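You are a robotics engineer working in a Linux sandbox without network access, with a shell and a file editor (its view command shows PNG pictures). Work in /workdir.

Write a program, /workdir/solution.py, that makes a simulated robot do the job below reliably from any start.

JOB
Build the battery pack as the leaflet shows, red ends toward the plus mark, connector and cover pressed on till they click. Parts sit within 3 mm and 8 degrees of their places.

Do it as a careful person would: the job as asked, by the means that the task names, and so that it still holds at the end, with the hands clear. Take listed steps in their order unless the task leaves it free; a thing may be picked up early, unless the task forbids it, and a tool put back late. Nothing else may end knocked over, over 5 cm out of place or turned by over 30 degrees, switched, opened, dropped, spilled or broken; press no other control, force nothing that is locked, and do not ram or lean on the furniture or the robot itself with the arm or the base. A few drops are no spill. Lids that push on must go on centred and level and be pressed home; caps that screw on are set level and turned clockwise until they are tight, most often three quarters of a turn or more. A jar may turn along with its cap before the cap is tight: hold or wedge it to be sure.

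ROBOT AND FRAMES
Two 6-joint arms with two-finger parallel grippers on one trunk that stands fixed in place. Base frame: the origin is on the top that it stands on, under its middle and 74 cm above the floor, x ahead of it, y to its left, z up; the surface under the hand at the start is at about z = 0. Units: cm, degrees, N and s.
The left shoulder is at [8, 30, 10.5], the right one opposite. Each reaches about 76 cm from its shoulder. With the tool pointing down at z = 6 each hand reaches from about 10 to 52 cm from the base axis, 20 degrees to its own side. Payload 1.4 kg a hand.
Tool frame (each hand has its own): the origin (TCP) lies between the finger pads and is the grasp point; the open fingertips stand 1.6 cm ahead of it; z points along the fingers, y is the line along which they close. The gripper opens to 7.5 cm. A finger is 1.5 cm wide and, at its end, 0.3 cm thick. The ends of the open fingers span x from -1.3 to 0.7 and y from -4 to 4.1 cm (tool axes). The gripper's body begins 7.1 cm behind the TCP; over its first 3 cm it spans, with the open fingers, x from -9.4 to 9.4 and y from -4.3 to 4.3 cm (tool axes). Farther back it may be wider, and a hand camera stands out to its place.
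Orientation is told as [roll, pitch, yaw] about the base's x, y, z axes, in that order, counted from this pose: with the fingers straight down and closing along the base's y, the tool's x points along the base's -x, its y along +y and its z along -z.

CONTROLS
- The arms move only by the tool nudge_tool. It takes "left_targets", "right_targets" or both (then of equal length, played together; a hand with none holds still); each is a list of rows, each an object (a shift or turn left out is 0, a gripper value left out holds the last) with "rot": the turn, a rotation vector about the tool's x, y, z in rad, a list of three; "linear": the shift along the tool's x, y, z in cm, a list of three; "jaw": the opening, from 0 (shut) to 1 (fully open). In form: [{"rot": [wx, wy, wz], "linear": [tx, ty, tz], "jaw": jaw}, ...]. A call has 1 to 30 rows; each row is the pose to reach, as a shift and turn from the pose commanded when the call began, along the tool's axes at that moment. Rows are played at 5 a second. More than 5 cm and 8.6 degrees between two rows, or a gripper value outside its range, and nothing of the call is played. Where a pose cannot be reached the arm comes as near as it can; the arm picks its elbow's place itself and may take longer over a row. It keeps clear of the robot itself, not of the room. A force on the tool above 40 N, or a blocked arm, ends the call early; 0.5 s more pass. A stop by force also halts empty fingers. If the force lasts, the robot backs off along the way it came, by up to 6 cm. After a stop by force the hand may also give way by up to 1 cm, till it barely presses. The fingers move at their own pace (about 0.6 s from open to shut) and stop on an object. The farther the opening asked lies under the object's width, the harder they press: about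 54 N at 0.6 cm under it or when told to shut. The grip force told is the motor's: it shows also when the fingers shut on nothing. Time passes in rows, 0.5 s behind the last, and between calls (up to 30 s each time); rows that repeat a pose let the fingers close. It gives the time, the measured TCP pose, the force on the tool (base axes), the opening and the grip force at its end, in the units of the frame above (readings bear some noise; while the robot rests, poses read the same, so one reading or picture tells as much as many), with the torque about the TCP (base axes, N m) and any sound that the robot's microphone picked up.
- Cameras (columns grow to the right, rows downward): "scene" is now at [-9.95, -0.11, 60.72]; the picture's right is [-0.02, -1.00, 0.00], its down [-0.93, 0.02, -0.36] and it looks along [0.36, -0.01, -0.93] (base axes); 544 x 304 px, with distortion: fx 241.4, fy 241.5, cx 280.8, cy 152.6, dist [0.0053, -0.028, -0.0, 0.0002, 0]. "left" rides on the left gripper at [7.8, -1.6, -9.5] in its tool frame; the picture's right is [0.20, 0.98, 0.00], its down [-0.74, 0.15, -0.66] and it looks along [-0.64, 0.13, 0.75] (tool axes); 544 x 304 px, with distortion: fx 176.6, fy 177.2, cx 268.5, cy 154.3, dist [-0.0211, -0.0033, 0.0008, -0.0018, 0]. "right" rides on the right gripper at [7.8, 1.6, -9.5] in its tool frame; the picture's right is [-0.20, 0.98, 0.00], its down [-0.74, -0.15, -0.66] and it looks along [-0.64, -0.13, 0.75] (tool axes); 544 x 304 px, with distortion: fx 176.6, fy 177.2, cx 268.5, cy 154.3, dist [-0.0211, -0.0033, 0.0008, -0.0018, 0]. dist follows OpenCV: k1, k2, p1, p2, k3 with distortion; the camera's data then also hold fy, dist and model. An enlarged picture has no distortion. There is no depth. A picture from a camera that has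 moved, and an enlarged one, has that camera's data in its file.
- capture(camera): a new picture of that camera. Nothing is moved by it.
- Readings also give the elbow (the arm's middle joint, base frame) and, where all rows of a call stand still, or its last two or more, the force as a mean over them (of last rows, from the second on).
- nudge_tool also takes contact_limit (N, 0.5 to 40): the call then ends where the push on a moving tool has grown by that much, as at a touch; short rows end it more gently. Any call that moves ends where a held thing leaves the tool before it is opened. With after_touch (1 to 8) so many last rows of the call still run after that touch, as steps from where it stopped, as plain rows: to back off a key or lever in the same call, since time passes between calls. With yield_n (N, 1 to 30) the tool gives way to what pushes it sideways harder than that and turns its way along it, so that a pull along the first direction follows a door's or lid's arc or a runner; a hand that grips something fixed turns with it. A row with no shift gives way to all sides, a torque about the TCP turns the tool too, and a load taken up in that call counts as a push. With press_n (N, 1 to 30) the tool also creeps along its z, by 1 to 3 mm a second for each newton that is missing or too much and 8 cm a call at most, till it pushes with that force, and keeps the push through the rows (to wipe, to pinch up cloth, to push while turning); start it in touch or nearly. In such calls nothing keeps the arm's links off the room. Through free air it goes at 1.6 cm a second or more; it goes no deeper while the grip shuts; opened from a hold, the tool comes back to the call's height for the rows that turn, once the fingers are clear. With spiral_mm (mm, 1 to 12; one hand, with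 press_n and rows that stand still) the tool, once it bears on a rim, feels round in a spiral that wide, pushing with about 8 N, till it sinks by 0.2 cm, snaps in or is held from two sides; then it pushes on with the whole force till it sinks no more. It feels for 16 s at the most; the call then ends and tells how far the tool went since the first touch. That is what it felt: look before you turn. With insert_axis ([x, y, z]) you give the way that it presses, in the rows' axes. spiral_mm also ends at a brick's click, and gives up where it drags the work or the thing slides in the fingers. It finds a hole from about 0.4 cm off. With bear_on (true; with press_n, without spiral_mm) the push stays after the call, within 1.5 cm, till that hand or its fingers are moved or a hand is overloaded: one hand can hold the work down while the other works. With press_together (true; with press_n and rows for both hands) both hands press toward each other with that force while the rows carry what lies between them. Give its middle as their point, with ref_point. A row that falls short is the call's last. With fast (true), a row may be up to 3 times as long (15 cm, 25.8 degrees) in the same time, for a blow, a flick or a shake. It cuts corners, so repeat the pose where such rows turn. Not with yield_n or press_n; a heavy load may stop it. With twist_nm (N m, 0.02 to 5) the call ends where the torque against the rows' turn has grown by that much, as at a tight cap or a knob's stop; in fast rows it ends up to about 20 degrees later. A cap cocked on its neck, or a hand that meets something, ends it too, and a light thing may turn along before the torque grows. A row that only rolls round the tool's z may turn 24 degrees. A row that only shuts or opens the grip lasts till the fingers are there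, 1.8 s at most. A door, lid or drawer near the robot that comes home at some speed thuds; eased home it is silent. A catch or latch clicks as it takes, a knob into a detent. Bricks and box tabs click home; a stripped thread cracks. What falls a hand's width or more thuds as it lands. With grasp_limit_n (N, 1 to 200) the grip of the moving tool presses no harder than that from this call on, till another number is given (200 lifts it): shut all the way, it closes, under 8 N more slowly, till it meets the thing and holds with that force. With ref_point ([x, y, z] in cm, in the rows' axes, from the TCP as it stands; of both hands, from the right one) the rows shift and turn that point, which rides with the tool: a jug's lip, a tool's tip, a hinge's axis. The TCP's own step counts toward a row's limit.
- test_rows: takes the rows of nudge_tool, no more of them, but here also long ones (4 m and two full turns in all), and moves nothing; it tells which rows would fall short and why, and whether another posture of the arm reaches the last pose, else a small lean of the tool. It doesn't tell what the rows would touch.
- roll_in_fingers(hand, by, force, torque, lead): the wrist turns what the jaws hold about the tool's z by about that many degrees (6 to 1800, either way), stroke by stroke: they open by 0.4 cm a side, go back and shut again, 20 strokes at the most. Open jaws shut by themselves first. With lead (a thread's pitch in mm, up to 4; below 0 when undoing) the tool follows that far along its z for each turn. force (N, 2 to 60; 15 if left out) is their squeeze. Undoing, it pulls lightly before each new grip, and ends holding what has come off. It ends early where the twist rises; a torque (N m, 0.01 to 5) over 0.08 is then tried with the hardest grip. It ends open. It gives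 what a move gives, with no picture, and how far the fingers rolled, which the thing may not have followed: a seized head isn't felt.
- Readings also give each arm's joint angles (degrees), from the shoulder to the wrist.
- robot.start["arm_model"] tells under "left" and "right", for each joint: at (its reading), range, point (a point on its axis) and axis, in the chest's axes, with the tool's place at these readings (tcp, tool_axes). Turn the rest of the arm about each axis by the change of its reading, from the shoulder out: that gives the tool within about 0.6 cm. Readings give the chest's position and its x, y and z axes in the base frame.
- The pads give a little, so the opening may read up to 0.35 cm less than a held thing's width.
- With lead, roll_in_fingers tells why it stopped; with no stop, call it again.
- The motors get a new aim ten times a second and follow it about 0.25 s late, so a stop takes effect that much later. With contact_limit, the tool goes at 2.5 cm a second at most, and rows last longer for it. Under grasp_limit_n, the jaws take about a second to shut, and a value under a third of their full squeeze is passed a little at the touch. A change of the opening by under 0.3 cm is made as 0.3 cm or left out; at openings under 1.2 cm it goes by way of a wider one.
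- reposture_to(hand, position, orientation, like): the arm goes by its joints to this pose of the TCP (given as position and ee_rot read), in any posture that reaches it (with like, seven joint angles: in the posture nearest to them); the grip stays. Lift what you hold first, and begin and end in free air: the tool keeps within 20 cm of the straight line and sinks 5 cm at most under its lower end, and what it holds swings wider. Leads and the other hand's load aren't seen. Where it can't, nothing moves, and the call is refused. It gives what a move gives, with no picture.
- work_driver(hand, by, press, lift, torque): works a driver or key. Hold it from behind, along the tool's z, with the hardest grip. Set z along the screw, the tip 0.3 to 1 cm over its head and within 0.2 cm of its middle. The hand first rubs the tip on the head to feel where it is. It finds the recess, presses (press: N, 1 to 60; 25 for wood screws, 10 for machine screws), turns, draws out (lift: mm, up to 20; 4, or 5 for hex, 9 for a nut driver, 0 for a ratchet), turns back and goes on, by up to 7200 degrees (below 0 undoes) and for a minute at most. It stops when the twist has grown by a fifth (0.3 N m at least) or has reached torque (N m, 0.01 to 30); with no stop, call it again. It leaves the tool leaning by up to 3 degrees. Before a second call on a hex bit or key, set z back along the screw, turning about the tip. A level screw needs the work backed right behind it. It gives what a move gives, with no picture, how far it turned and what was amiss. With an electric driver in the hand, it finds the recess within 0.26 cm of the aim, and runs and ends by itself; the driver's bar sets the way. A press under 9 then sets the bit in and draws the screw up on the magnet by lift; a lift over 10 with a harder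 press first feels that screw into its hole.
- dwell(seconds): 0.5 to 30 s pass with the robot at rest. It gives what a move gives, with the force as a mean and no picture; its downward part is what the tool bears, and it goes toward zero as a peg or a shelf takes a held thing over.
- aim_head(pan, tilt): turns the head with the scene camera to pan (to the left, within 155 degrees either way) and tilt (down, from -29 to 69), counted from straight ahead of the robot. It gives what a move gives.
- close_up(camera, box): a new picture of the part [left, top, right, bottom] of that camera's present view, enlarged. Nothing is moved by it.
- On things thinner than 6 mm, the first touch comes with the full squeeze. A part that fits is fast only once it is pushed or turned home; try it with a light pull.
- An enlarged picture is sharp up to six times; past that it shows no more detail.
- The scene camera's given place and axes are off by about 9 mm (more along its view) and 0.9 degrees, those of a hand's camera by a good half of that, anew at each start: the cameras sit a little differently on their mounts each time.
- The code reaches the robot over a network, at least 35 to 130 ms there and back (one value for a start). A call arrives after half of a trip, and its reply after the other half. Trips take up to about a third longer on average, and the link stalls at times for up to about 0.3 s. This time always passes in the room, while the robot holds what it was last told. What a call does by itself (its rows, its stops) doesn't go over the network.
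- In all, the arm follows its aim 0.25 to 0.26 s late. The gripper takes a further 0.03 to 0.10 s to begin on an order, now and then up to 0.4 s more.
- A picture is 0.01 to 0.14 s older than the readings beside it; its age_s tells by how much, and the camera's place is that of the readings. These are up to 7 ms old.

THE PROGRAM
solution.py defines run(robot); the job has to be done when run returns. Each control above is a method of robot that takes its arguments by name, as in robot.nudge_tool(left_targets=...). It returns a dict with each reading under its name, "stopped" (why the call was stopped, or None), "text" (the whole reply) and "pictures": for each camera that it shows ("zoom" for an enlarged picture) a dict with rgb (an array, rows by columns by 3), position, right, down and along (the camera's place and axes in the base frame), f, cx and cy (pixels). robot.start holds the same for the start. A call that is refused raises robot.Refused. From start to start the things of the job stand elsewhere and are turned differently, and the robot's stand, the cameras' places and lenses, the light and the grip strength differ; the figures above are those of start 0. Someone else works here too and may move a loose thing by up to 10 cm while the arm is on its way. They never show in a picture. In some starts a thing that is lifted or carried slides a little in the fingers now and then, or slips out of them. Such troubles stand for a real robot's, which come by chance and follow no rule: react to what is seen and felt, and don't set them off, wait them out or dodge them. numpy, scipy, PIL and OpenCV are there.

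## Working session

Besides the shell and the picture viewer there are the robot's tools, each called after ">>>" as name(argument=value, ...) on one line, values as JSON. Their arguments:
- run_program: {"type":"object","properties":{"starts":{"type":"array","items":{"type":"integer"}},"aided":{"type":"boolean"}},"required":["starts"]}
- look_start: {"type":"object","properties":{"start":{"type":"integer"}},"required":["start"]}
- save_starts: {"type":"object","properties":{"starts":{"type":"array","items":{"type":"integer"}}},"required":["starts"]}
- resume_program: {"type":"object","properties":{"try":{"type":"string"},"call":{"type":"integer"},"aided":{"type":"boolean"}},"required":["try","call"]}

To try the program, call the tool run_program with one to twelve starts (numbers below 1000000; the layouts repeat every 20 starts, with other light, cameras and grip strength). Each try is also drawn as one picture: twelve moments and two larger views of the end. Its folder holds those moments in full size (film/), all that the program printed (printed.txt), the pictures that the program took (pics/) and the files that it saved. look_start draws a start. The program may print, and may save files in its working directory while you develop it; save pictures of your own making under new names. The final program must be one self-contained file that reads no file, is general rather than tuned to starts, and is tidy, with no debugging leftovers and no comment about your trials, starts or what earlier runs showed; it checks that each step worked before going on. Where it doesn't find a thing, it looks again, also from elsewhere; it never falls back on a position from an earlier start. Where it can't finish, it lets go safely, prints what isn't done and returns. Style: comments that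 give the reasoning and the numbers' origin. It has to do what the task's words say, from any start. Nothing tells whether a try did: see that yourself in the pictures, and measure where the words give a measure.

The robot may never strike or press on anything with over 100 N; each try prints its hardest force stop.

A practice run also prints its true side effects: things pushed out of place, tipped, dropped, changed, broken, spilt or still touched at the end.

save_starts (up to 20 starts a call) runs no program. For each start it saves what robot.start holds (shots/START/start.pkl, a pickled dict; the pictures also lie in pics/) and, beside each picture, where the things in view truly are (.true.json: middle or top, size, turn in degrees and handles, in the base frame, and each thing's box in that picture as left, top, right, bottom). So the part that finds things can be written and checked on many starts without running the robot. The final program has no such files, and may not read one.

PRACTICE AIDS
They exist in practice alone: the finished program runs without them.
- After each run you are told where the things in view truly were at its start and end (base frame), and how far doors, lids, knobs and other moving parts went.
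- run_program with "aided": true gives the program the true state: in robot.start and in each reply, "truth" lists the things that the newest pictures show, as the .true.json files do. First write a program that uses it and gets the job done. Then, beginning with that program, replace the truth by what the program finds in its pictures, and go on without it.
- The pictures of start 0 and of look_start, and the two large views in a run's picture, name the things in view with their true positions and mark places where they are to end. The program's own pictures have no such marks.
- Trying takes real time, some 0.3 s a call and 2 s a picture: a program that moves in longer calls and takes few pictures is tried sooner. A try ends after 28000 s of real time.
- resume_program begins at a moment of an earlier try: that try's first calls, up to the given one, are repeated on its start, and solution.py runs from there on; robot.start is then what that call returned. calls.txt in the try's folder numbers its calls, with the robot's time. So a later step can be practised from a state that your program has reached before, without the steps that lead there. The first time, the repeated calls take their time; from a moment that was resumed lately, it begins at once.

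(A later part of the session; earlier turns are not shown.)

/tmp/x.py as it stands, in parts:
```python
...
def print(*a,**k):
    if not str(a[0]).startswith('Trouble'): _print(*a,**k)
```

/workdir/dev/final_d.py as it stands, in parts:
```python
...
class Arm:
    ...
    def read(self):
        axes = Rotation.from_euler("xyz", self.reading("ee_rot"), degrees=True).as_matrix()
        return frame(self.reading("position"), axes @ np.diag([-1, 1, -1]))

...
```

>>> run_program(starts=[11000,11021,11043,11064,11087,11108,11130,11151,11172,11194,11215,11237])

```text
start 11000: the program ran to its end; ended at 734 s after 511 calls; force stops 0; side effects: none; picture: runs/090_start11000/film.png
truly, at the start (base frame, cm): battery cell middle [15.9, 22.5, 1.5], turned 90.0 degrees; battery cell middle [15.9, 17.9, 1.5], turned 90.0 degrees; battery cell middle [15.9, 13.3, 1.5], turned 90.0 degrees; battery cell middle [15.9, 8.7, 1.5], turned 90.0 degrees; battery cell middle [15.9, 4.1, 1.5], turned 90.0 degrees; battery cell middle [15.4, -2.8, 1.4], turned 92.0 degrees; blue contact plate middle [15.9, -16.9, 1.4], turned -90.0 degrees; white contact plate middle [15.9, -6.5, 1.4], turned -90.0 degrees; white contact plate middle [15.9, -22.1, 1.4], turned -90.0 degrees; red contact plate middle [15.9, -11.7, 1.4], turned -90.0 degrees; protection board middle [0.6, -16.3, 0.9], turned 78.0 degrees; battery connector middle [36.0, -4.7, 0.8], turned -18.0 degrees; battery cover middle [38.2, 11.1, 0.6], turned -87.0 degrees; lid hinge middle [28.9, 36.0, 1.4], turned 0.0 degrees; lid hinge middle [28.9, 41.0, 1.4], turned 0.0 degrees; flat battery middle [37.4, 46.0, 1.3], turned -90.0 degrees
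truly, at the end (base frame, cm): battery connector middle [28.3, -12.3, 2.0], turned -91.0 degrees; battery cover middle [28.3, 0.0, 2.8], turned -90.0 degrees; processor middle [21.4, 51.8, 1.0], turned 0.0 degrees; radio card middle [21.4, 45.0, 1.0], turned -90.0 degrees; speaker middle [28.9, 52.5, 1.4], turned -90.0 degrees; memory stick middle [14.6, 39.8, 1.0], turned -90.0 degrees; speaker middle [28.9, 47.3, 1.4], turned -90.0 degrees; port board middle [21.4, 38.5, 1.3], turned -90.0 degrees; lid hinge middle [28.9, 41.0, 1.4], turned 0.0 degrees; coin cell middle [21.4, 33.0, 1.0], turned -90.0 degrees; lid hinge middle [28.9, 36.0, 1.4], turned 0.0 degrees; flat battery middle [37.4, 46.0, 1.3], turned -90.0 degrees; leaflet middle [54.3, 74.0, 13.3], turned -90.0 degrees
The pack is built.

start 11021: the program ran to its end; ended at 727 s after 499 calls; force stops 0; side effects: none; picture: runs/090_start11021/film.png
truly, at the start (base frame, cm): battery cell middle [25.9, 22.5, 1.5], turned 90.0 degrees; battery cell middle [25.9, 17.9, 1.5], turned 90.0 degrees; battery cell middle [25.9, 13.3, 1.5], turned 90.0 degrees; battery cell middle [25.9, 8.7, 1.5], turned 90.0 degrees; battery cell middle [25.9, 4.1, 1.5], turned 90.0 degrees; battery cell middle [25.9, -0.5, 1.5], turned 90.0 degrees; blue contact plate middle [25.9, -16.9, 1.4], turned -90.0 degrees; white contact plate middle [25.9, -6.5, 1.4], turned -90.0 degrees; white contact plate middle [25.9, -22.1, 1.4], turned -90.0 degrees; red contact plate middle [25.9, -11.7, 1.4], turned -90.0 degrees; protection board middle [43.1, -19.0, 0.9], turned -109.0 degrees; battery connector middle [43.5, 13.5, 0.8], turned -179.0 degrees; battery cover middle [50.0, 9.8, 0.6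], turned -92.0 degrees; lid hinge middle [38.9, 36.0, 1.4], turned 0.0 degrees; coin cell middle [31.4, 33.0, 1.0], turned -90.0 degrees; lid hinge middle [38.9, 41.0, 1.4], turned 0.0 degrees
truly, at the end (base frame, cm): battery connector middle [38.3, -12.3, 2.0], turned 90.0 degrees; battery cover middle [38.3, 0.0, 2.8], turned -90.0 degrees; memory stick middle [24.6, 50.0, 1.0], turned -90.0 degrees; memory stick middle [24.6, 39.8, 1.0], turned -90.0 degrees; processor middle [31.4, 51.8, 1.0], turned 0.0 degrees; radio card middle [31.4, 45.0, 1.0], turned -90.0 degrees; port board middle [31.4, 38.5, 1.3], turned -90.0 degrees; speaker middle [38.9, 52.5, 1.4], turned -90.0 degrees; speaker middle [38.9, 47.3, 1.4], turned -90.0 degrees; coin cell middle [31.4, 33.0, 1.0], turned -90.0 degrees; lid hinge middle [38.9, 41.0, 1.4], turned 0.0 degrees; lid hinge middle [38.9, 36.0, 1.4], turned 0.0 degrees; flat battery middle [47.4, 46.0, 1.3], turned -90.0 degrees
The pack is built.

start 11043: the program ran to its end; ended at 798 s after 570 calls; force stops 0; side effects: none; picture: runs/090_start11043/film.png
truly, at the start (base frame, cm): battery cell middle [25.9, 22.5, 1.5], turned 90.0 degrees; battery cell middle [25.9, 17.9, 1.5], turned 90.0 degrees; battery cell middle [25.9, 13.3, 1.5], turned 90.0 degrees; battery cell middle [25.9, 8.7, 1.5], turned 90.0 degrees; battery cell middle [25.9, 4.1, 1.5], turned 90.0 degrees; battery cell middle [25.9, -0.5, 1.5], turned 90.0 degrees; blue contact plate middle [25.9, -16.9, 1.4], turned -90.0 degrees; white contact plate middle [25.9, -6.5, 1.4], turned -90.0 degrees; white contact plate middle [25.9, -22.1, 1.4], turned -90.0 degrees; red contact plate middle [25.9, -11.7,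 1.4], turned -90.0 degrees; protection board middle [36.6, -27.7, 0.9], turned -44.0 degrees; battery connector middle [35.3, -18.3, 0.8], turned 131.0 degrees; battery cover middle [47.6, 3.3, 0.6], turned -91.0 degrees; lid hinge middle [38.9, 36.0, 1.4], turned 0.0 degrees; coin cell middle [31.4, 33.0, 1.0], turned -90.0 degrees; lid hinge middle [38.9, 41.0, 1.4], turned 0.0 degrees
truly, at the end (base frame, cm): battery connector middle [38.3, -12.3, 2.0], turned 90.0 degrees; battery cover middle [38.3, 0.0, 2.8], turned -90.0 degrees; memory stick middle [24.6, 50.0, 1.0], turned -90.0 degrees; memory stick middle [24.6, 39.8, 1.0], turned -90.0 degrees; processor middle [31.4, 51.8, 1.0], turned 0.0 degrees; radio card middle [31.4, 45.0, 1.0], turned -90.0 degrees; port board middle [31.4, 38.5, 1.3], turned -90.0 degrees; speaker middle [38.9, 52.5, 1.4], turned -90.0 degrees; speaker middle [38.9, 47.3, 1.4], turned -90.0 degrees; coin cell middle [31.4, 33.0, 1.0], turned -90.0 degrees; lid hinge middle [38.9, 41.0, 1.4], turned 0.0 degrees; lid hinge middle [38.9, 36.0, 1.4], turned 0.0 degrees; flat battery middle [47.4, 46.0, 1.3], turned -90.0 degrees
The pack is built.

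start 11064: the program ran to its end; ended at 666 s after 491 calls; force stops 0; side effects: none; picture: runs/090_start11064/film.png
truly, at the start (base frame, cm): battery cell middle [25.9, 22.5, 1.5], turned 90.0 degrees; battery cell middle [25.9, 17.9, 1.5], turned 90.0 degrees; battery cell middle [25.9, 13.3, 1.5], turned 90.0 degrees; battery cell middle [25.9, 8.7, 1.5], turned 90.0 degrees; battery cell middle [25.9, 4.1, 1.5], turned 90.0 degrees; battery cell middle [26.0, -2.7, 1.4], turned 91.0 degrees; blue contact plate middle [25.9, -16.9, 1.4], turned -90.0 degrees; white contact plate middle [25.9, -6.5, 1.4], turned -90.0 degrees; white contact plate middle [25.9, -22.1, 1.4], turned -90.0 degrees; red contact plate middle [25.9, -11.7, 1.4], turned -90.0 degrees; protection board middle [30.1, -30.4, 0.9], turned -137.0 degrees; battery connector middle [43.8, -20.3, 0.8], turned 152.0 degrees; battery cover middle [47.7, 15.3, 0.6], turned -85.0 degrees; lid hinge middle [38.9, 36.0, 1.4], turned 0.0 degrees; coin cell middle [31.4, 33.0, 1.0], turned -90.0 degrees; lid hinge middle [38.9, 41.0, 1.4], turned 0.0 degrees
truly, at the end (base frame, cm): battery connector middle [38.3, -12.3, 2.0], turned 90.0 degrees; battery cover middle [38.3, 0.0, 2.8], turned -90.0 degrees; memory stick middle [24.6, 50.0, 1.0], turned -90.0 degrees; memory stick middle [24.6, 39.8, 1.0], turned -90.0 degrees; processor middle [31.4, 51.8, 1.0], turned 0.0 degrees; radio card middle [31.4, 45.0, 1.0], turned -90.0 degrees; port board middle [31.4, 38.5, 1.3], turned -90.0 degrees; speaker middle [38.9, 52.5, 1.4], turned -90.0 degrees; speaker middle [38.9, 47.3, 1.4], turned -90.0 degrees; coin cell middle [31.4, 33.0, 1.0], turned -90.0 degrees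; lid hinge middle [38.9, 41.0, 1.4], turned 0.0 degrees; lid hinge middle [38.9, 36.0, 1.4], turned 0.0 degrees; flat battery middle [47.4, 46.0, 1.3], turned -90.0 degrees
The pack is built.

start 11087: the program ran to its end; ended at 624 s after 446 calls; force stops 0; side effects: none; picture: runs/090_start11087/film.png
truly, at the start (base frame, cm): battery cell middle [25.9, 12.5, 1.5], turned 90.0 degrees; battery cell middle [25.9, 7.9, 1.5], turned 90.0 degrees; battery cell middle [25.9, 3.3, 1.5], turned 90.0 degrees; battery cell middle [25.9, -1.3, 1.5], turned 90.0 degrees; battery cell middle [25.9, -5.9, 1.5], turned 90.0 degrees; battery cell middle [25.9, -10.5, 1.5], turned 90.0 degrees; blue contact plate middle [25.9, -26.9, 1.4], turned -90.0 degrees; white contact plate middle [25.9, -16.5, 1.4], turned -90.0 degrees; white contact plate middle [25.9, -32.1, 1.4], turned -90.0 degrees; red contact plate middle [25.9, -21.7, 1.4], turned -90.0 degrees; protection board middle [40.0, -38.7, 0.9], turned 41.0 degrees; battery connector middle [17.6, -11.9, 0.8], turned -51.0 degrees; battery cover middle [46.9, 5.7, 0.6], turned -80.0 degrees; lid hinge middle [38.9, 31.0, 1.4], turned 0.0 degrees; lid hinge middle [38.9, 26.0, 1.4], turned 0.0 degrees; speaker middle [38.9, 37.3, 1.4], turned -90.0 degrees
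truly, at the end (base frame, cm): battery connector middle [38.3, -22.3, 2.0], turned -90.0 degrees; battery cover middle [38.3, -10.0, 2.8], turned -90.0 degrees; memory stick middle [24.6, 40.0, 1.0], turned -90.0 degrees; processor middle [31.4, 41.8, 1.0], turned 0.0 degrees; radio card middle [31.4, 35.0, 1.0], turned -90.0 degrees; memory stick middle [24.6, 29.8, 1.0], turned -90.0 degrees; speaker middle [38.9, 42.5, 1.4], turned -90.0 degrees; speaker middle [38.9, 37.3, 1.4], turned -90.0 degrees; port board middle [31.4, 28.5, 1.3], turned -90.0 degrees; lid hinge middle [38.9, 31.0, 1.4], turned 0.0 degrees; coin cell middle [31.4, 23.0, 1.0], turned -90.0 degrees; lid hinge middle [38.9, 26.0, 1.4], turned 0.0 degrees; flat battery middle [47.4, 36.0, 1.3], turned -90.0 degrees
The pack is built.

start 11108: the program ran to its end; ended at 748 s after 565 calls; force stops 0; side effects: none; picture: runs/090_start11108/film.png
truly, at the start (base frame, cm): battery cell middle [25.9, 12.5, 1.5], turned 90.0 degrees; battery cell middle [25.9, 7.9, 1.5], turned 90.0 degrees; battery cell middle [25.9, 3.3, 1.5], turned 90.0 degrees; battery cell middle [25.9, -1.3, 1.5], turned 90.0 degrees; battery cell middle [25.9, -5.9, 1.5], turned 90.0 degrees; battery cell middle [25.9, -10.5, 1.5], turned 90.0 degrees; blue contact plate middle [25.9, -26.9, 1.4], turned -90.0 degrees; white contact plate middle [25.9, -16.5, 1.4], turned -90.0 degrees; white contact plate middle [25.9, -32.1, 1.4], turned -90.0 degrees; red contact plate middle [25.9, -21.7, 1.4], turned -90.0 degrees; protection board middle [31.6, -39.7, 0.9], turned 166.0 degrees; battery connector middle [51.6, -22.3, 0.8], turned -7.0 degrees; battery cover middle [48.0, -5.2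, 0.6], turned 82.0 degrees; lid hinge middle [38.9, 31.0, 1.4], turned 0.0 degrees; lid hinge middle [38.9, 26.0, 1.4], turned 0.0 degrees; speaker middle [38.9, 37.3, 1.4], turned -90.0 degrees
truly, at the end (base frame, cm): battery connector middle [38.3, -22.3, 2.0], turned 90.0 degrees; battery cover middle [38.3, -10.0, 2.8], turned -90.0 degrees; memory stick middle [24.6, 40.0, 1.0], turned -90.0 degrees; processor middle [31.4, 41.8, 1.0], turned 0.0 degrees; radio card middle [31.4, 35.0, 1.0], turned -90.0 degrees; memory stick middle [24.6, 29.8, 1.0], turned -90.0 degrees; speaker middle [38.9, 42.5, 1.4], turned -90.0 degrees; speaker middle [38.9, 37.3, 1.4], turned -90.0 degrees; port board middle [31.4, 28.5, 1.3], turned -90.0 degrees; lid hinge middle [38.9, 31.0, 1.4], turned 0.0 degrees; coin cell middle [31.4, 23.0, 1.0], turned -90.0 degrees; lid hinge middle [38.9, 26.0, 1.4], turned 0.0 degrees; flat battery middle [47.4, 36.0, 1.3], turned -90.0 degrees
Trouble: the cover has slipped out of the fingers.
The pack is built.

start 11130: the program ran to its end; ended at 631 s after 445 calls; force stops 0; side effects: none; picture: runs/090_start11130/film.png
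truly, at the start (base frame, cm): battery cell middle [20.9, 17.5, 1.5], turned 90.0 degrees; battery cell middle [20.9, 12.9, 1.5], turned 90.0 degrees; battery cell middle [21.3, 8.3, 1.5], turned 90.0 degrees; battery cell middle [20.9, 3.7, 1.5], turned 90.0 degrees; battery cell middle [20.9, -0.9, 1.5], turned 90.0 degrees; battery cell middle [20.9, -5.5, 1.5], turned 90.0 degrees; blue contact plate middle [20.9, -21.9, 1.4], turned -90.0 degrees; white contact plate middle [20.9, -11.5, 1.4], turned -90.0 degrees; white contact plate middle [20.9, -27.1, 1.4], turned -90.0 degrees; red contact plate middle [20.9, -16.7, 1.4], turned -90.0 degrees; protection board middle [34.1, -25.4, 0.9], turned 1.0 degrees; battery connector middle [26.9, -33.5, 0.8], turned -146.0 degrees; battery cover middle [42.2, 6.8, 0.6], turned -86.0 degrees; lid hinge middle [33.9, 31.0, 1.4], turned 0.0 degrees; lid hinge middle [33.9, 36.0, 1.4], turned 0.0 degrees; flat battery middle [42.4, 41.0, 1.3], turned -90.0 degrees
truly, at the end (base frame, cm): battery connector middle [33.3, -17.3, 2.0], turned -90.0 degrees; battery cover middle [33.3, -5.0, 2.8], turned -90.0 degrees; memory stick middle [19.6, 45.0, 1.0], turned -90.0 degrees; processor middle [26.4, 46.8, 1.0], turned 0.0 degrees; radio card middle [26.4, 40.0, 1.0], turned -90.0 degrees; memory stick middle [19.6, 34.8, 1.0], turned -90.0 degrees; speaker middle [33.9, 47.5, 1.4], turned -90.0 degrees; speaker middle [33.9, 42.3, 1.4], turned -90.0 degrees; port board middle [26.4, 33.5, 1.3], turned -90.0 degrees; lid hinge middle [33.9, 36.0, 1.4], turned 0.0 degrees; coin cell middle [26.4, 28.0, 1.0], turned -90.0 degrees; lid hinge middle [33.9, 31.0, 1.4], turned 0.0 degrees; flat battery middle [42.4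, 41.0, 1.3], turned -90.0 degrees
The pack is built.

start 11151: the program ran to its end; ended at 729 s after 508 calls; force stops 0; side effects: none; picture: runs/090_start11151/film.png
truly, at the start (base frame, cm): battery cell middle [20.9, 22.5, 1.5], turned 90.0 degrees; battery cell middle [20.9, 17.9, 1.5], turned 90.0 degrees; battery cell middle [20.9, 13.3, 1.5], turned 90.0 degrees; battery cell middle [20.9, 8.7, 1.5], turned 90.0 degrees; battery cell middle [20.9, 4.1, 1.5], turned 90.0 degrees; battery cell middle [20.9, -0.5, 1.5], turned 90.0 degrees; blue contact plate middle [20.9, -16.9, 1.4], turned -90.0 degrees; white contact plate middle [20.9, -6.5, 1.4], turned -90.0 degrees; white contact plate middle [20.9, -22.1, 1.4], turned -90.0 degrees; red contact plate middle [20.9, -11.7, 1.4], turned -90.0 degrees; protection board middle [36.1, -25.2, 0.9], turned -128.0 degrees; battery connector middle [27.6, -33.5, 0.8], turned -140.0 degrees; battery cover middle [42.9, 9.9, 0.6], turned -93.0 degrees; lid hinge middle [33.9, 36.0, 1.4], turned 0.0 degrees; lid hinge middle [33.9, 41.0, 1.4], turned 0.0 degrees; coin cell middle [26.4, 33.0, 1.0], turned -90.0 degrees
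truly, at the end (base frame, cm): battery connector middle [33.3, -12.3, 2.0], turned -90.0 degrees; battery cover middle [33.3, 0.0, 2.8], turned -90.0 degrees; memory stick middle [19.6, 50.0, 1.0], turned -90.0 degrees; processor middle [26.4, 51.8, 1.0], turned 0.0 degrees; radio card middle [26.4, 45.0, 1.0], turned -90.0 degrees; memory stick middle [19.6, 39.8, 1.0], turned -90.0 degrees; port board middle [26.4, 38.5, 1.3], turned -90.0 degrees; speaker middle [33.9, 52.5, 1.4], turned -90.0 degrees; speaker middle [33.9, 47.3, 1.4], turned -90.0 degrees; lid hinge middle [33.9, 41.0, 1.4], turned 0.0 degrees; coin cell middle [26.4, 33.0, 1.0], turned -90.0 degrees; lid hinge middle [33.9, 36.0, 1.4], turned 0.0 degrees; flat battery middle [42.4, 46.0, 1.3], turned -90.0 degrees
Trouble: the fingers aren't to be made out.
The pack is built.

start 11172: the program ran to its end; ended at 636 s after 472 calls; force stops 0; side effects: none; picture: runs/090_start11172/film.png
truly, at the start (base frame, cm): battery cell middle [20.9, 22.5, 1.5], turned 90.0 degrees; battery cell middle [20.9, 17.9, 1.5], turned 90.0 degrees; battery cell middle [20.9, 13.3, 1.5], turned 90.0 degrees; battery cell middle [20.8, 8.7, 1.5], turned 90.0 degrees; battery cell middle [20.9, 4.1, 1.5], turned 90.0 degrees; battery cell middle [20.9, -0.5, 1.5], turned 90.0 degrees; blue contact plate middle [20.9, -16.9, 1.4], turned -90.0 degrees; white contact plate middle [20.9, -6.5, 1.4], turned -90.0 degrees; white contact plate middle [20.9, -22.1, 1.4], turned -90.0 degrees; red contact plate middle [20.9, -11.7, 1.4], turned -90.0 degrees; protection board middle [33.4, -23.6, 0.9], turned 29.0 degrees; battery connector middle [8.2, 2.0, 0.8], turned 35.0 degrees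; battery cover middle [43.9, 9.0, 0.6], turned -90.0 degrees; lid hinge middle [33.9, 36.0, 1.4], turned 0.0 degrees; lid hinge middle [33.9, 41.0, 1.4], turned 0.0 degrees; coin cell middle [26.4, 33.0, 1.0], turned -90.0 degrees
truly, at the end (base frame, cm): battery connector middle [33.3, -12.3, 2.0], turned -90.0 degrees; battery cover middle [33.3, 0.0, 2.8], turned -90.0 degrees; memory stick middle [19.6, 50.0, 1.0], turned -90.0 degrees; processor middle [26.4, 51.8, 1.0], turned 0.0 degrees; memory stick middle [19.6, 39.8, 1.0], turned -90.0 degrees; radio card middle [26.4, 45.0, 1.0], turned -90.0 degrees; port board middle [26.4, 38.5, 1.3], turned -90.0 degrees; speaker middle [33.9, 52.5, 1.4], turned -90.0 degrees; speaker middle [33.9, 47.3, 1.4], turned -90.0 degrees; lid hinge middle [33.9, 41.0, 1.4], turned 0.0 degrees; coin cell middle [26.4, 33.0, 1.0], turned -90.0 degrees; lid hinge middle [33.9, 36.0, 1.4], turned 0.0 degrees; flat battery middle [42.4, 46.0, 1.3], turned -90.0 degrees
The pack is built.

start 11194: the program ran to its end; ended at 637 s after 458 calls; force stops 0; side effects: none; picture: runs/090_start11194/film.png
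truly, at the start (base frame, cm): battery cell middle [20.9, 17.5, 1.5], turned 90.0 degrees; battery cell middle [20.9, 12.9, 1.5], turned 90.0 degrees; battery cell middle [20.9, 8.3, 1.5], turned 90.0 degrees; battery cell middle [20.9, 3.7, 1.5], turned 90.0 degrees; battery cell middle [20.9, -0.9, 1.5], turned 90.0 degrees; battery cell middle [20.9, -5.5, 1.5], turned 90.0 degrees; blue contact plate middle [20.9, -21.9, 1.4], turned -90.0 degrees; white contact plate middle [20.9, -11.5, 1.4], turned -90.0 degrees; white contact plate middle [20.9, -27.1, 1.4], turned -90.0 degrees; red contact plate middle [20.9, -16.7, 1.4], turned -90.0 degrees; protection board middle [23.0, -37.6, 0.9], turned 90.0 degrees; battery connector middle [33.6, -24.5, 0.8], turned 101.0 degrees; battery cover middle [41.2, 12.6, 0.6], turned -90.0 degrees; lid hinge middle [33.9, 31.0, 1.4], turned 0.0 degrees; lid hinge middle [33.9, 36.0, 1.4], turned 0.0 degrees; flat battery middle [42.4, 41.0, 1.3], turned -90.0 degrees
truly, at the end (base frame, cm): battery connector middle [33.3, -17.3, 2.0], turned 89.0 degrees; battery cover middle [33.3, -5.0, 2.8], turned -90.0 degrees; memory stick middle [19.6, 45.0, 1.0], turned -90.0 degrees; processor middle [26.4, 46.8, 1.0], turned 0.0 degrees; radio card middle [26.4, 40.0, 1.0], turned -90.0 degrees; memory stick middle [19.6, 34.8, 1.0], turned -90.0 degrees; speaker middle [33.9, 47.5, 1.4], turned -90.0 degrees; speaker middle [33.9, 42.3, 1.4], turned -90.0 degrees; port board middle [26.4, 33.5, 1.3], turned -90.0 degrees; lid hinge middle [33.9, 36.0, 1.4], turned 0.0 degrees; coin cell middle [26.4, 28.0, 1.0], turned -90.0 degrees; lid hinge middle [33.9, 31.0, 1.4], turned 0.0 degrees; flat battery middle [42.4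, 41.0, 1.3], turned -90.0 degrees
The pack is built.

start 11215: the program ran to its end; ended at 699 s after 486 calls; force stops 0; side effects: none; picture: runs/090_start11215/film.png
truly, at the start (base frame, cm): battery cell middle [25.9, 22.5, 1.5], turned 90.0 degrees; battery cell middle [25.9, 17.9, 1.5], turned 90.0 degrees; battery cell middle [25.9, 13.3, 1.5], turned 90.0 degrees; battery cell middle [25.9, 8.7, 1.5], turned 90.0 degrees; battery cell middle [25.9, 4.1, 1.5], turned 90.0 degrees; battery cell middle [25.9, -0.5, 1.5], turned 90.0 degrees; blue contact plate middle [25.9, -16.9, 1.4], turned -90.0 degrees; white contact plate middle [25.9, -6.5, 1.4], turned -90.0 degrees; white contact plate middle [25.9, -22.1, 1.4], turned -90.0 degrees; red contact plate middle [25.9, -11.7, 1.4], turned -90.0 degrees; protection board middle [39.0, -22.3, 0.9], turned -16.0 degrees; battery connector middle [51.3, -27.4, 0.8], turned -12.0 degrees; battery cover middle [48.5, 10.5, 0.6], turned -96.0 degrees; lid hinge middle [38.9, 36.0, 1.4], turned 0.0 degrees; coin cell middle [31.4, 33.0, 1.0], turned -90.0 degrees; lid hinge middle [38.9, 41.0, 1.4], turned 0.0 degrees
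truly, at the end (base frame, cm): battery connector middle [38.3, -12.3, 2.0], turned 90.0 degrees; battery cover middle [38.3, 0.0, 2.8], turned -90.0 degrees; memory stick middle [24.6, 50.0, 1.0], turned -90.0 degrees; memory stick middle [24.6, 39.8, 1.0], turned -90.0 degrees; processor middle [31.4, 51.8, 1.0], turned 0.0 degrees; radio card middle [31.4, 45.0, 1.0], turned -90.0 degrees; port board middle [31.4, 38.5, 1.3], turned -90.0 degrees; speaker middle [38.9, 52.5, 1.4], turned -90.0 degrees; speaker middle [38.9, 47.3, 1.4], turned -90.0 degrees; coin cell middle [31.4, 33.0, 1.0], turned -90.0 degrees; lid hinge middle [38.9, 41.0, 1.4], turned 0.0 degrees; lid hinge middle [38.9, 36.0, 1.4], turned 0.0 degrees; flat battery middle [47.4, 46.0, 1.3], turned -90.0 degrees
The pack is built.

start 11237: the program ran to its end; ended at 688 s after 505 calls; force stops 0; side effects: none; picture: runs/090_start11237/film.png
truly, at the start (base frame, cm): battery cell middle [25.9, 22.5, 1.5], turned 90.0 degrees; battery cell middle [25.9, 17.9, 1.5], turned 90.0 degrees; battery cell middle [25.9, 13.3, 1.5], turned 90.0 degrees; battery cell middle [25.9, 8.7, 1.5], turned 90.0 degrees; battery cell middle [25.8, 4.1, 1.5], turned 90.0 degrees; battery cell middle [26.3, -2.8, 1.4], turned 92.0 degrees; blue contact plate middle [25.9, -16.9, 1.4], turned -90.0 degrees; white contact plate middle [25.9, -22.1, 1.4], turned -90.0 degrees; red contact plate middle [25.9, -11.7, 1.4], turned -90.0 degrees; protection board middle [43.9, -25.7, 0.9], turned -87.0 degrees; battery connector middle [34.0, -18.7, 0.8], turned -13.0 degrees; battery cover middle [48.5, 13.1, 0.6], turned -88.0 degrees; lid hinge middle [38.9, 36.0, 1.4], turned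 0.0 degrees; coin cell middle [31.4, 33.0, 1.0], turned -90.0 degrees; lid hinge middle [38.9, 41.0, 1.4], turned 0.0 degrees; port board middle [31.4, 38.5, 1.3], turned -90.0 degrees
truly, at the end (base frame, cm): battery connector middle [38.3, -12.3, 2.0], turned -91.0 degrees; battery cover middle [38.3, 0.0, 2.8], turned -90.0 degrees; memory stick middle [24.6, 50.0, 1.0], turned -90.0 degrees; memory stick middle [24.6, 39.8, 1.0], turned -90.0 degrees; processor middle [31.4, 51.8, 1.0], turned 0.0 degrees; radio card middle [31.4, 45.0, 1.0], turned -90.0 degrees; port board middle [31.4, 38.5, 1.3], turned -90.0 degrees; speaker middle [38.9, 52.5, 1.4], turned -90.0 degrees; speaker middle [38.9, 47.3, 1.4], turned -90.0 degrees; coin cell middle [31.4, 33.0, 1.0], turned -90.0 degrees; lid hinge middle [38.9, 41.0, 1.4], turned 0.0 degrees; lid hinge middle [38.9, 36.0, 1.4], turned 0.0 degrees; flat battery middle [47.4, 46.0, 1.3], turned -90.0 degrees
The pack is built.
```

```bash
cd /workdir && cat dev/final_check.py | head -40; ls runs/090_start11000/film runs/090_start11000/pics | head -30; ls runs/090_start11108/pics | tail -40 | tr '\n' ' '; echo; ls runs/090_start11151/pics | head -50 | tr '\n' ' '; grep -n -B12 -A4 "fingers aren't to be made out" solution.py
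```

```text
import pickle,glob,sys,numpy as np,collections
W=collections.defaultdict(list)
for pat in sys.argv[1:]:
  for d in sorted(glob.glob('/workdir/runs/%s_*'%pat)):
    try: c=pickle.load(open(d+'/calls.pkl','rb'))
    except Exception as e: print(d,'no calls');continue
    def g(n,count=1):
        for i in range(len(c)-1,-1,-1):
            t=[a for a in c[i][2].get('truth') or [] if n in a['name']]
            if len(t)>=count:
                if len(c)-i>60: print(d,'old',n,len(c)-i)
                return t
    cov=np.array(g('battery cover')[0]['centre']); bad=[]
    def chk(a,goal,yaw,tilt,nm):
        e=np.array(a['centre'])-(*cov[:2],0)-goal
        dy=(a['yaw']-yaw+90)%180-90 if yaw is not None else 0
        W[nm].append([*e,dy,a['tilt']-tilt])
        if np.linalg.norm(e)>.22 or abs(dy)>3 or abs(a['tilt']-tilt)>3: bad.append((a['name'],e.round(1).tolist(),dy,a['tilt']))
    chk(g('protection board')[0],(2.37,0,2.1),90,0,'board')
    for a in g('blue contact')+g('red contact')+g('white contact',2):
        y=a['centre'][1]-cov[1]
        gy={'blue':10.65,'red':-10.65}.get(a['name'].split()[0],3.55*np.sign(y))
        chk(a,(-.365,gy,2.1),90,0,'plate')
    for a in g('battery cell',6):
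        e=np.array(a['centre'])-cov
        chk(a,(.73 if e[0]>-.4 else -1.47,7.1*round(e[1]/7.1),2.1),None,90,'cell')
    chk(g('battery connector')[0],(0,-12.35,2.0),90,0,'conn')
    W['cover'].append([cov[2],g('battery cover')[0]['yaw'],g('battery cover')[0]['tilt'],0,0])
    if bad: print(d.split('/')[-1],bad)
for k,v in W.items(): print(k,len(v),np.min(v,0).round(2),np.max(v,0).round(2))
print(np.bincount(np.array(W['plate'])[:,4].astype(int)))
runs/090_start11000/film:
00_0s.png
01_38s.png
02_69s.png
03_119s.png
04_149s.png
05_188s.png
06_233s.png
07_289s.png
08_365s.png
09_483s.png
10_619s.png
11_734s.png

runs/090_start11000/pics:
000_left.json
000_left.png
000_right.json
000_right.png
000_scene.json
000_scene.png
008_zoom.json
008_zoom.png
009_zoom.json
009_zoom.png
010_zoom.json
010_zoom.png
011_zoom.json
011_zoom.png
012_zoom.json
538_zoom.json 538_zoom.png 539_zoom.json 539_zoom.png 540_zoom.json 540_zoom.png 541_zoom.json 541_zoom.png 542_zoom.json 542_zoom.png 543_zoom.json 543_zoom.png 544_zoom.json 544_zoom.png 545_zoom.json 545_zoom.png 546_zoom.json 546_zoom.png 547_zoom.json 547_zoom.png 550_zoom.json 550_zoom.png 551_zoom.json 551_zoom.png 555_zoom.json 555_zoom.png 559_zoom.json 559_zoom.png 562_zoom.json 562_zoom.png 565_zoom.json 565_zoom.png 575_zoom.json 575_zoom.png 576_zoom.json 576_zoom.png 578_zoom.json 578_zoom.png 586_zoom.json 586_zoom.png 
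000_left.json 000_left.png 000_right.json 000_right.png 000_scene.json 000_scene.png 008_zoom.json 008_zoom.png 009_zoom.json 009_zoom.png 010_zoom.json 010_zoom.png 011_zoom.json 011_zoom.png 012_zoom.json 012_zoom.png 013_zoom.json 013_zoom.png 014_zoom.json 014_zoom.png 015_zoom.json 015_zoom.png 016_zoom.json 016_zoom.png 017_zoom.json 017_zoom.png 021_zoom.json 021_zoom.png 023_zoom.json 023_zoom.png 029_zoom.json 029_zoom.png 030_zoom.json 030_zoom.png 031_zoom.json 031_zoom.png 032_zoom.json 032_zoom.png 033_zoom.json 033_zoom.png 034_zoom.json 034_zoom.png 035_zoom.json 035_zoom.png 036_zoom.json 036_zoom.png 037_zoom.json 037_zoom.png 038_zoom.json 038_zoom.png 1320-        """Finds where the hand's camera sits, from the fingers in its picture."""
1321-        for gap, spread, reaches in ((7., (.4, .4, .3, .5, .5, .5), (40, 16, 6, 3)),
1322-                                     (1.5, (.1, .1, .05, .1, .1, .1), (8, 3))):
1323-            arm.set_gap(gap)
1324-            shape, hand = arm.fingers
1325-            view = arm.look(carry(hand, np.array(list(itertools.product(
1326-                (-3, 1.5), (-gap / 2 - 2, gap / 2 + 2), (-3, 2.5))))), 2.3)
1327-            fit = Fit(shape, hand, [view], self.others(), spread, frame(hand[:3, 3]), reaches)
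1328-            # Where the camera sits unusually far off, one fit gets only part of the way.
1329-            again = Fit(shape, fit.pose, [view], self.others(), spread, reaches=reaches)
1330-            fit = again if again.quality > fit.quality + .2 else fit
1331-            if fit.quality < .3:
1332:                raise Trouble("the fingers aren't to be made out")
1333-            arm.mount = inv(fit.pose) @ view.pose
1334-
1335-    def anchor(self, arm, view):
1336-        """Corrects a hand camera's view by the jig in it; gives the hand's true pose."""
```

```bash
cd /workdir && cat > /tmp/pol.py <<'E'
import glob,cv2,numpy as np,os,json
tiles=[]
for d in sorted(glob.glob('/workdir/runs/090_start*')):
    ps=sorted(glob.glob(d+'/pics/*_zoom.png'))
    best=[]
    for p in ps[-60 if '11108' in d else -24:]:
        im=cv2.imread(p);h=cv2.cvtColor(im,cv2.COLOR_BGR2HSV)
        teal=((h[...,0]>80)&(h[...,0]<97)&(h[...,1]>80)&(h[...,2]>70)).astype(np.uint8)
        teal=cv2.morphologyEx(teal,cv2.MORPH_OPEN,np.ones((3,3)))
        n,_,st,_=cv2.connectedComponentsWithStats(teal)
        big=(st[1:,4]>120).sum()
        best.append((min(big,6),int(os.path.basename(p)[:3]),p))
    _,_,p=max(best);im=cv2.resize(cv2.imread(p),(520,330))
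    cv2.putText(im,d[-5:]+' '+os.path.basename(p)[:3],(5,20),0,.6,(0,255,255),2);tiles.append(im)
cv2.imwrite('/tmp/pol090.png',np.vstack([np.hstack(tiles[i:i+3]) for i in range(0,12,3)]))
def sheet(ps,out):
    t=[]
    for p in ps:
        im=cv2.resize(cv2.imread(p),(390,250));cv2.putText(im,p.split('/')[-3][-5:]+' '+os.path.basename(p)[:3],(5,20),0,.6,(0,255,255),2);t.append(im)
    while len(t)%4:t.append(t[0]*0)
    cv2.imwrite(out,np.vstack([np.hstack(t[i:i+4]) for i in range(0,len(t),4)]))
a=sorted(glob.glob('/workdir/runs/090_start11108/pics/*_zoom.png'));b=sorted(glob.glob('/workdir/runs/090_start11151/pics/*_zoom.png'))
print([os.path.basename(p)[:3] for p in a[-45:]]);print([os.path.basename(p)[:3] for p in b[:50]])
sheet(b[10:12]+[p for p in a[-36:-22]]+a[-10:-6],'/tmp/tr090.png')
E
python3 /tmp/pol.py; sed -n 17,50p runs/090_start11151/calls.txt | tr '\n' ';'
```

```text
['420', '427', '440', '447', '456', '468', '470', '487', '488', '492', '497', '506', '507', '511', '516', '523', '524', '525', '526', '527', '529', '530', '531', '532', '533', '538', '539', '540', '541', '542', '543', '544', '545', '546', '547', '550', '551', '555', '559', '562', '565', '575', '576', '578', '586']
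['008', '009', '010', '011', '012', '013', '014', '015', '016', '017', '021', '023', '029', '030', '031', '032', '033', '034', '035', '036', '037', '038', '042', '044', '045', '046', '048', '050', '051', '054', '057', '061', '070', '072', '073', '074', '075', '078', '080', '083', '087', '092', '093', '098', '108', '112', '114', '123', '129', '135']
17 30.6 s nudge_tool;18 30.7 s close_up;19 32.1 s nudge_tool;20 32.2 s close_up;21 33.2 s nudge_tool;22 34.0 s nudge_tool;23 39.8 s nudge_tool;24 40.9 s aim_head;25 41.0 s close_up;26 41.1 s close_up;27 41.2 s close_up;28 41.3 s close_up;29 41.4 s close_up;30 41.5 s close_up;31 41.7 s close_up;32 41.8 s close_up;33 41.9 s close_up;34 42.0 s close_up;35 55.6 s nudge_tool;36 57.0 s nudge_tool;37 57.1 s close_up;38 58.9 s nudge_tool;39 59.0 s close_up;40 59.2 s close_up;41 60.7 s close_up;42 60.8 s close_up;43 65.2 s nudge_tool;44 65.3 s close_up;45 65.4 s close_up;46 72.4 s nudge_tool;47 72.5 s close_up;48 79.1 s nudge_tool;49 79.2 s close_up;50 80.8 s nudge_tool;
```

View /tmp/pol090.png

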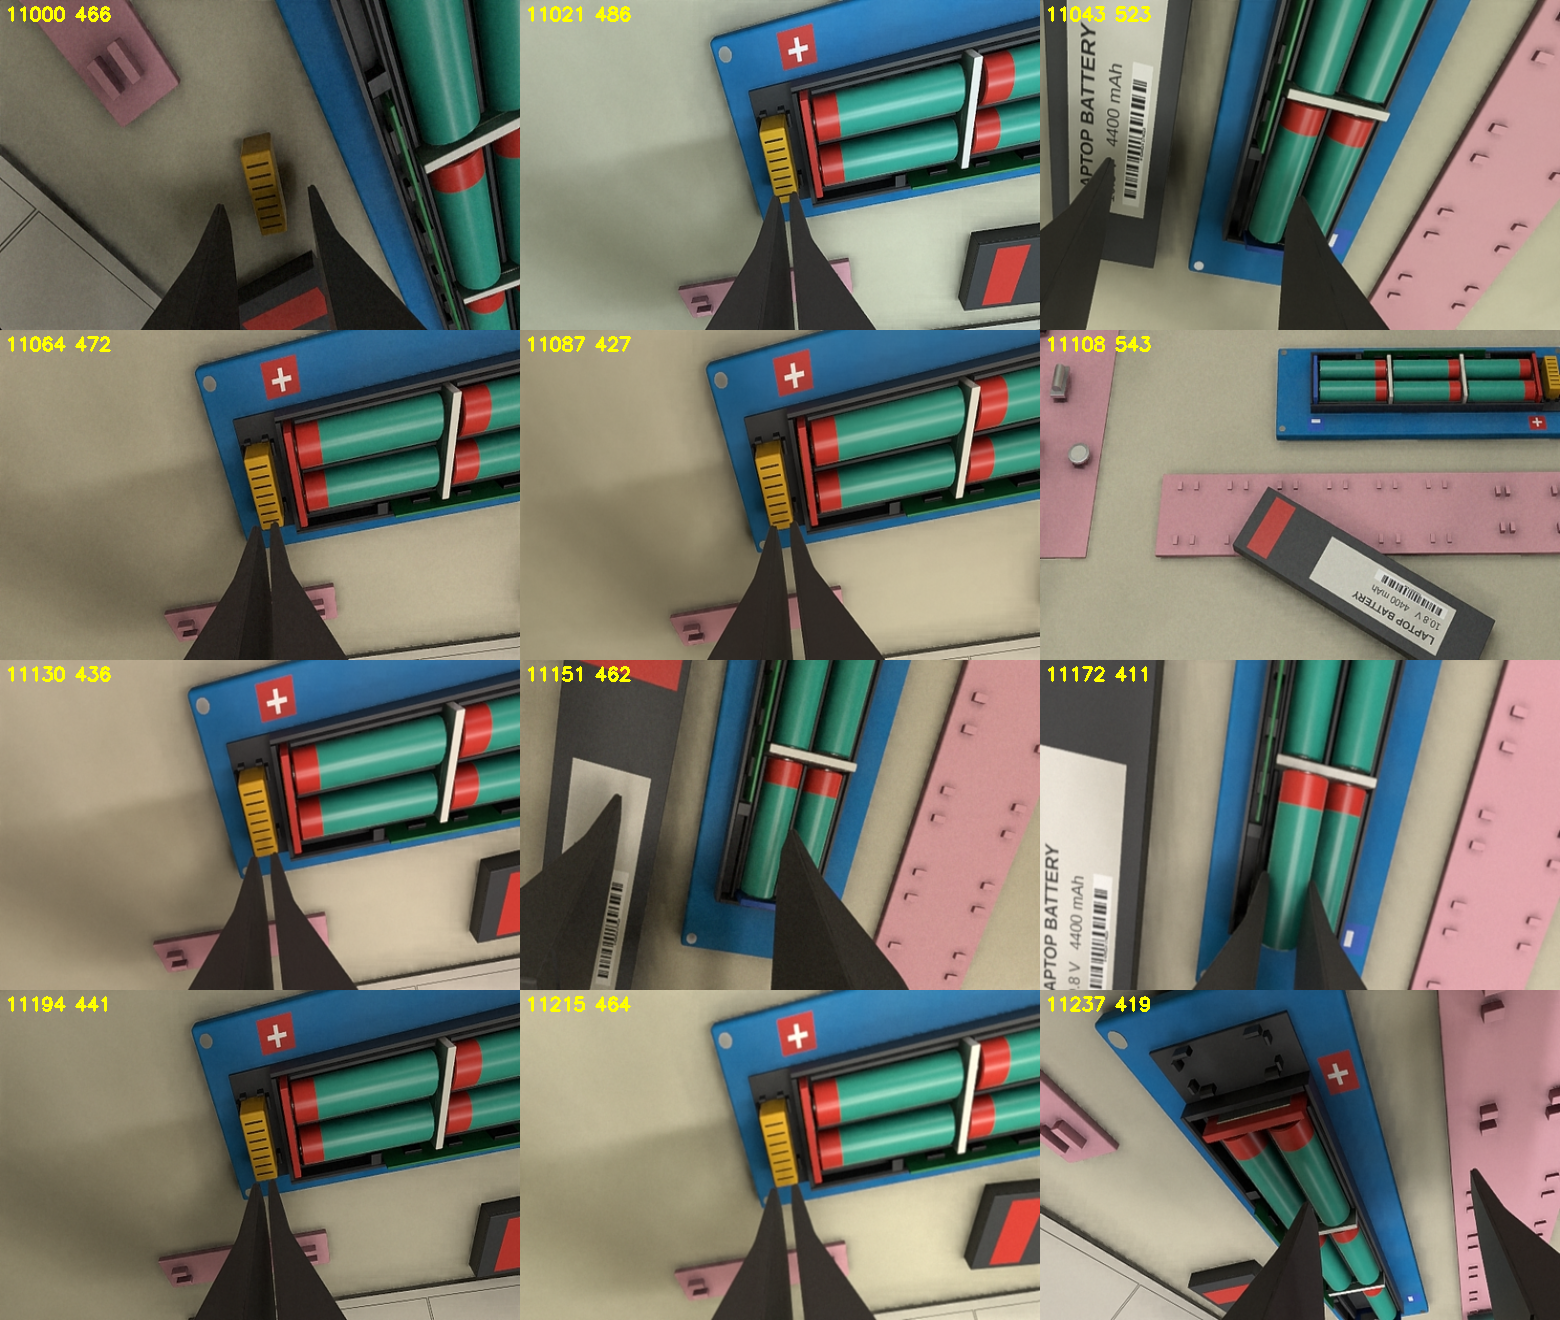

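View /tmp/tr090.png

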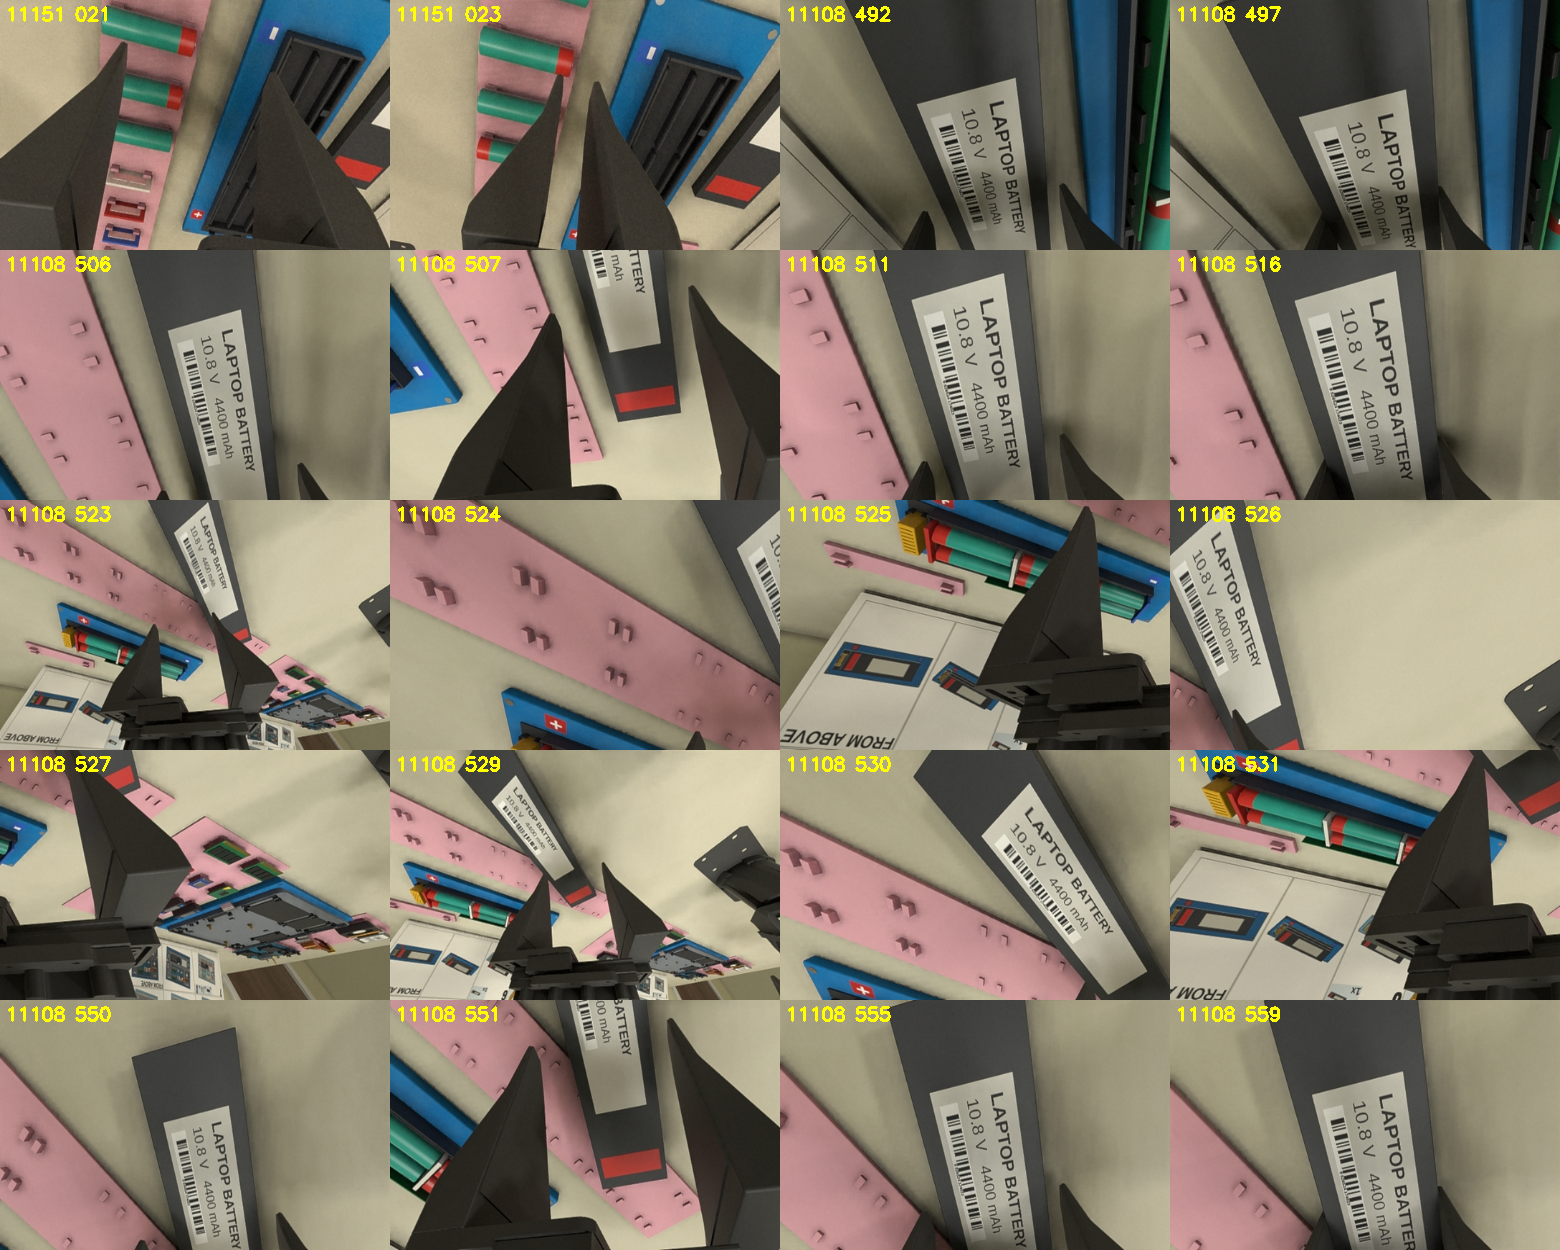

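```bash
cd /workdir && md5sum solution.py dev/final_d.py && python3 -c "import ast;ast.parse(open('solution.py').read());print('parses')" && wc -l solution.py && grep -nE "open\(|pickle|truth|imwrite|np\.load|\.save\(" solution.py | head
```

```text
1068d77614cbd18b9f5fcffb702387ff  solution.py
1068d77614cbd18b9f5fcffb702387ff  dev/final_d.py
parses
2096 solution.py
891:    # -- from readings to the truth and back
```

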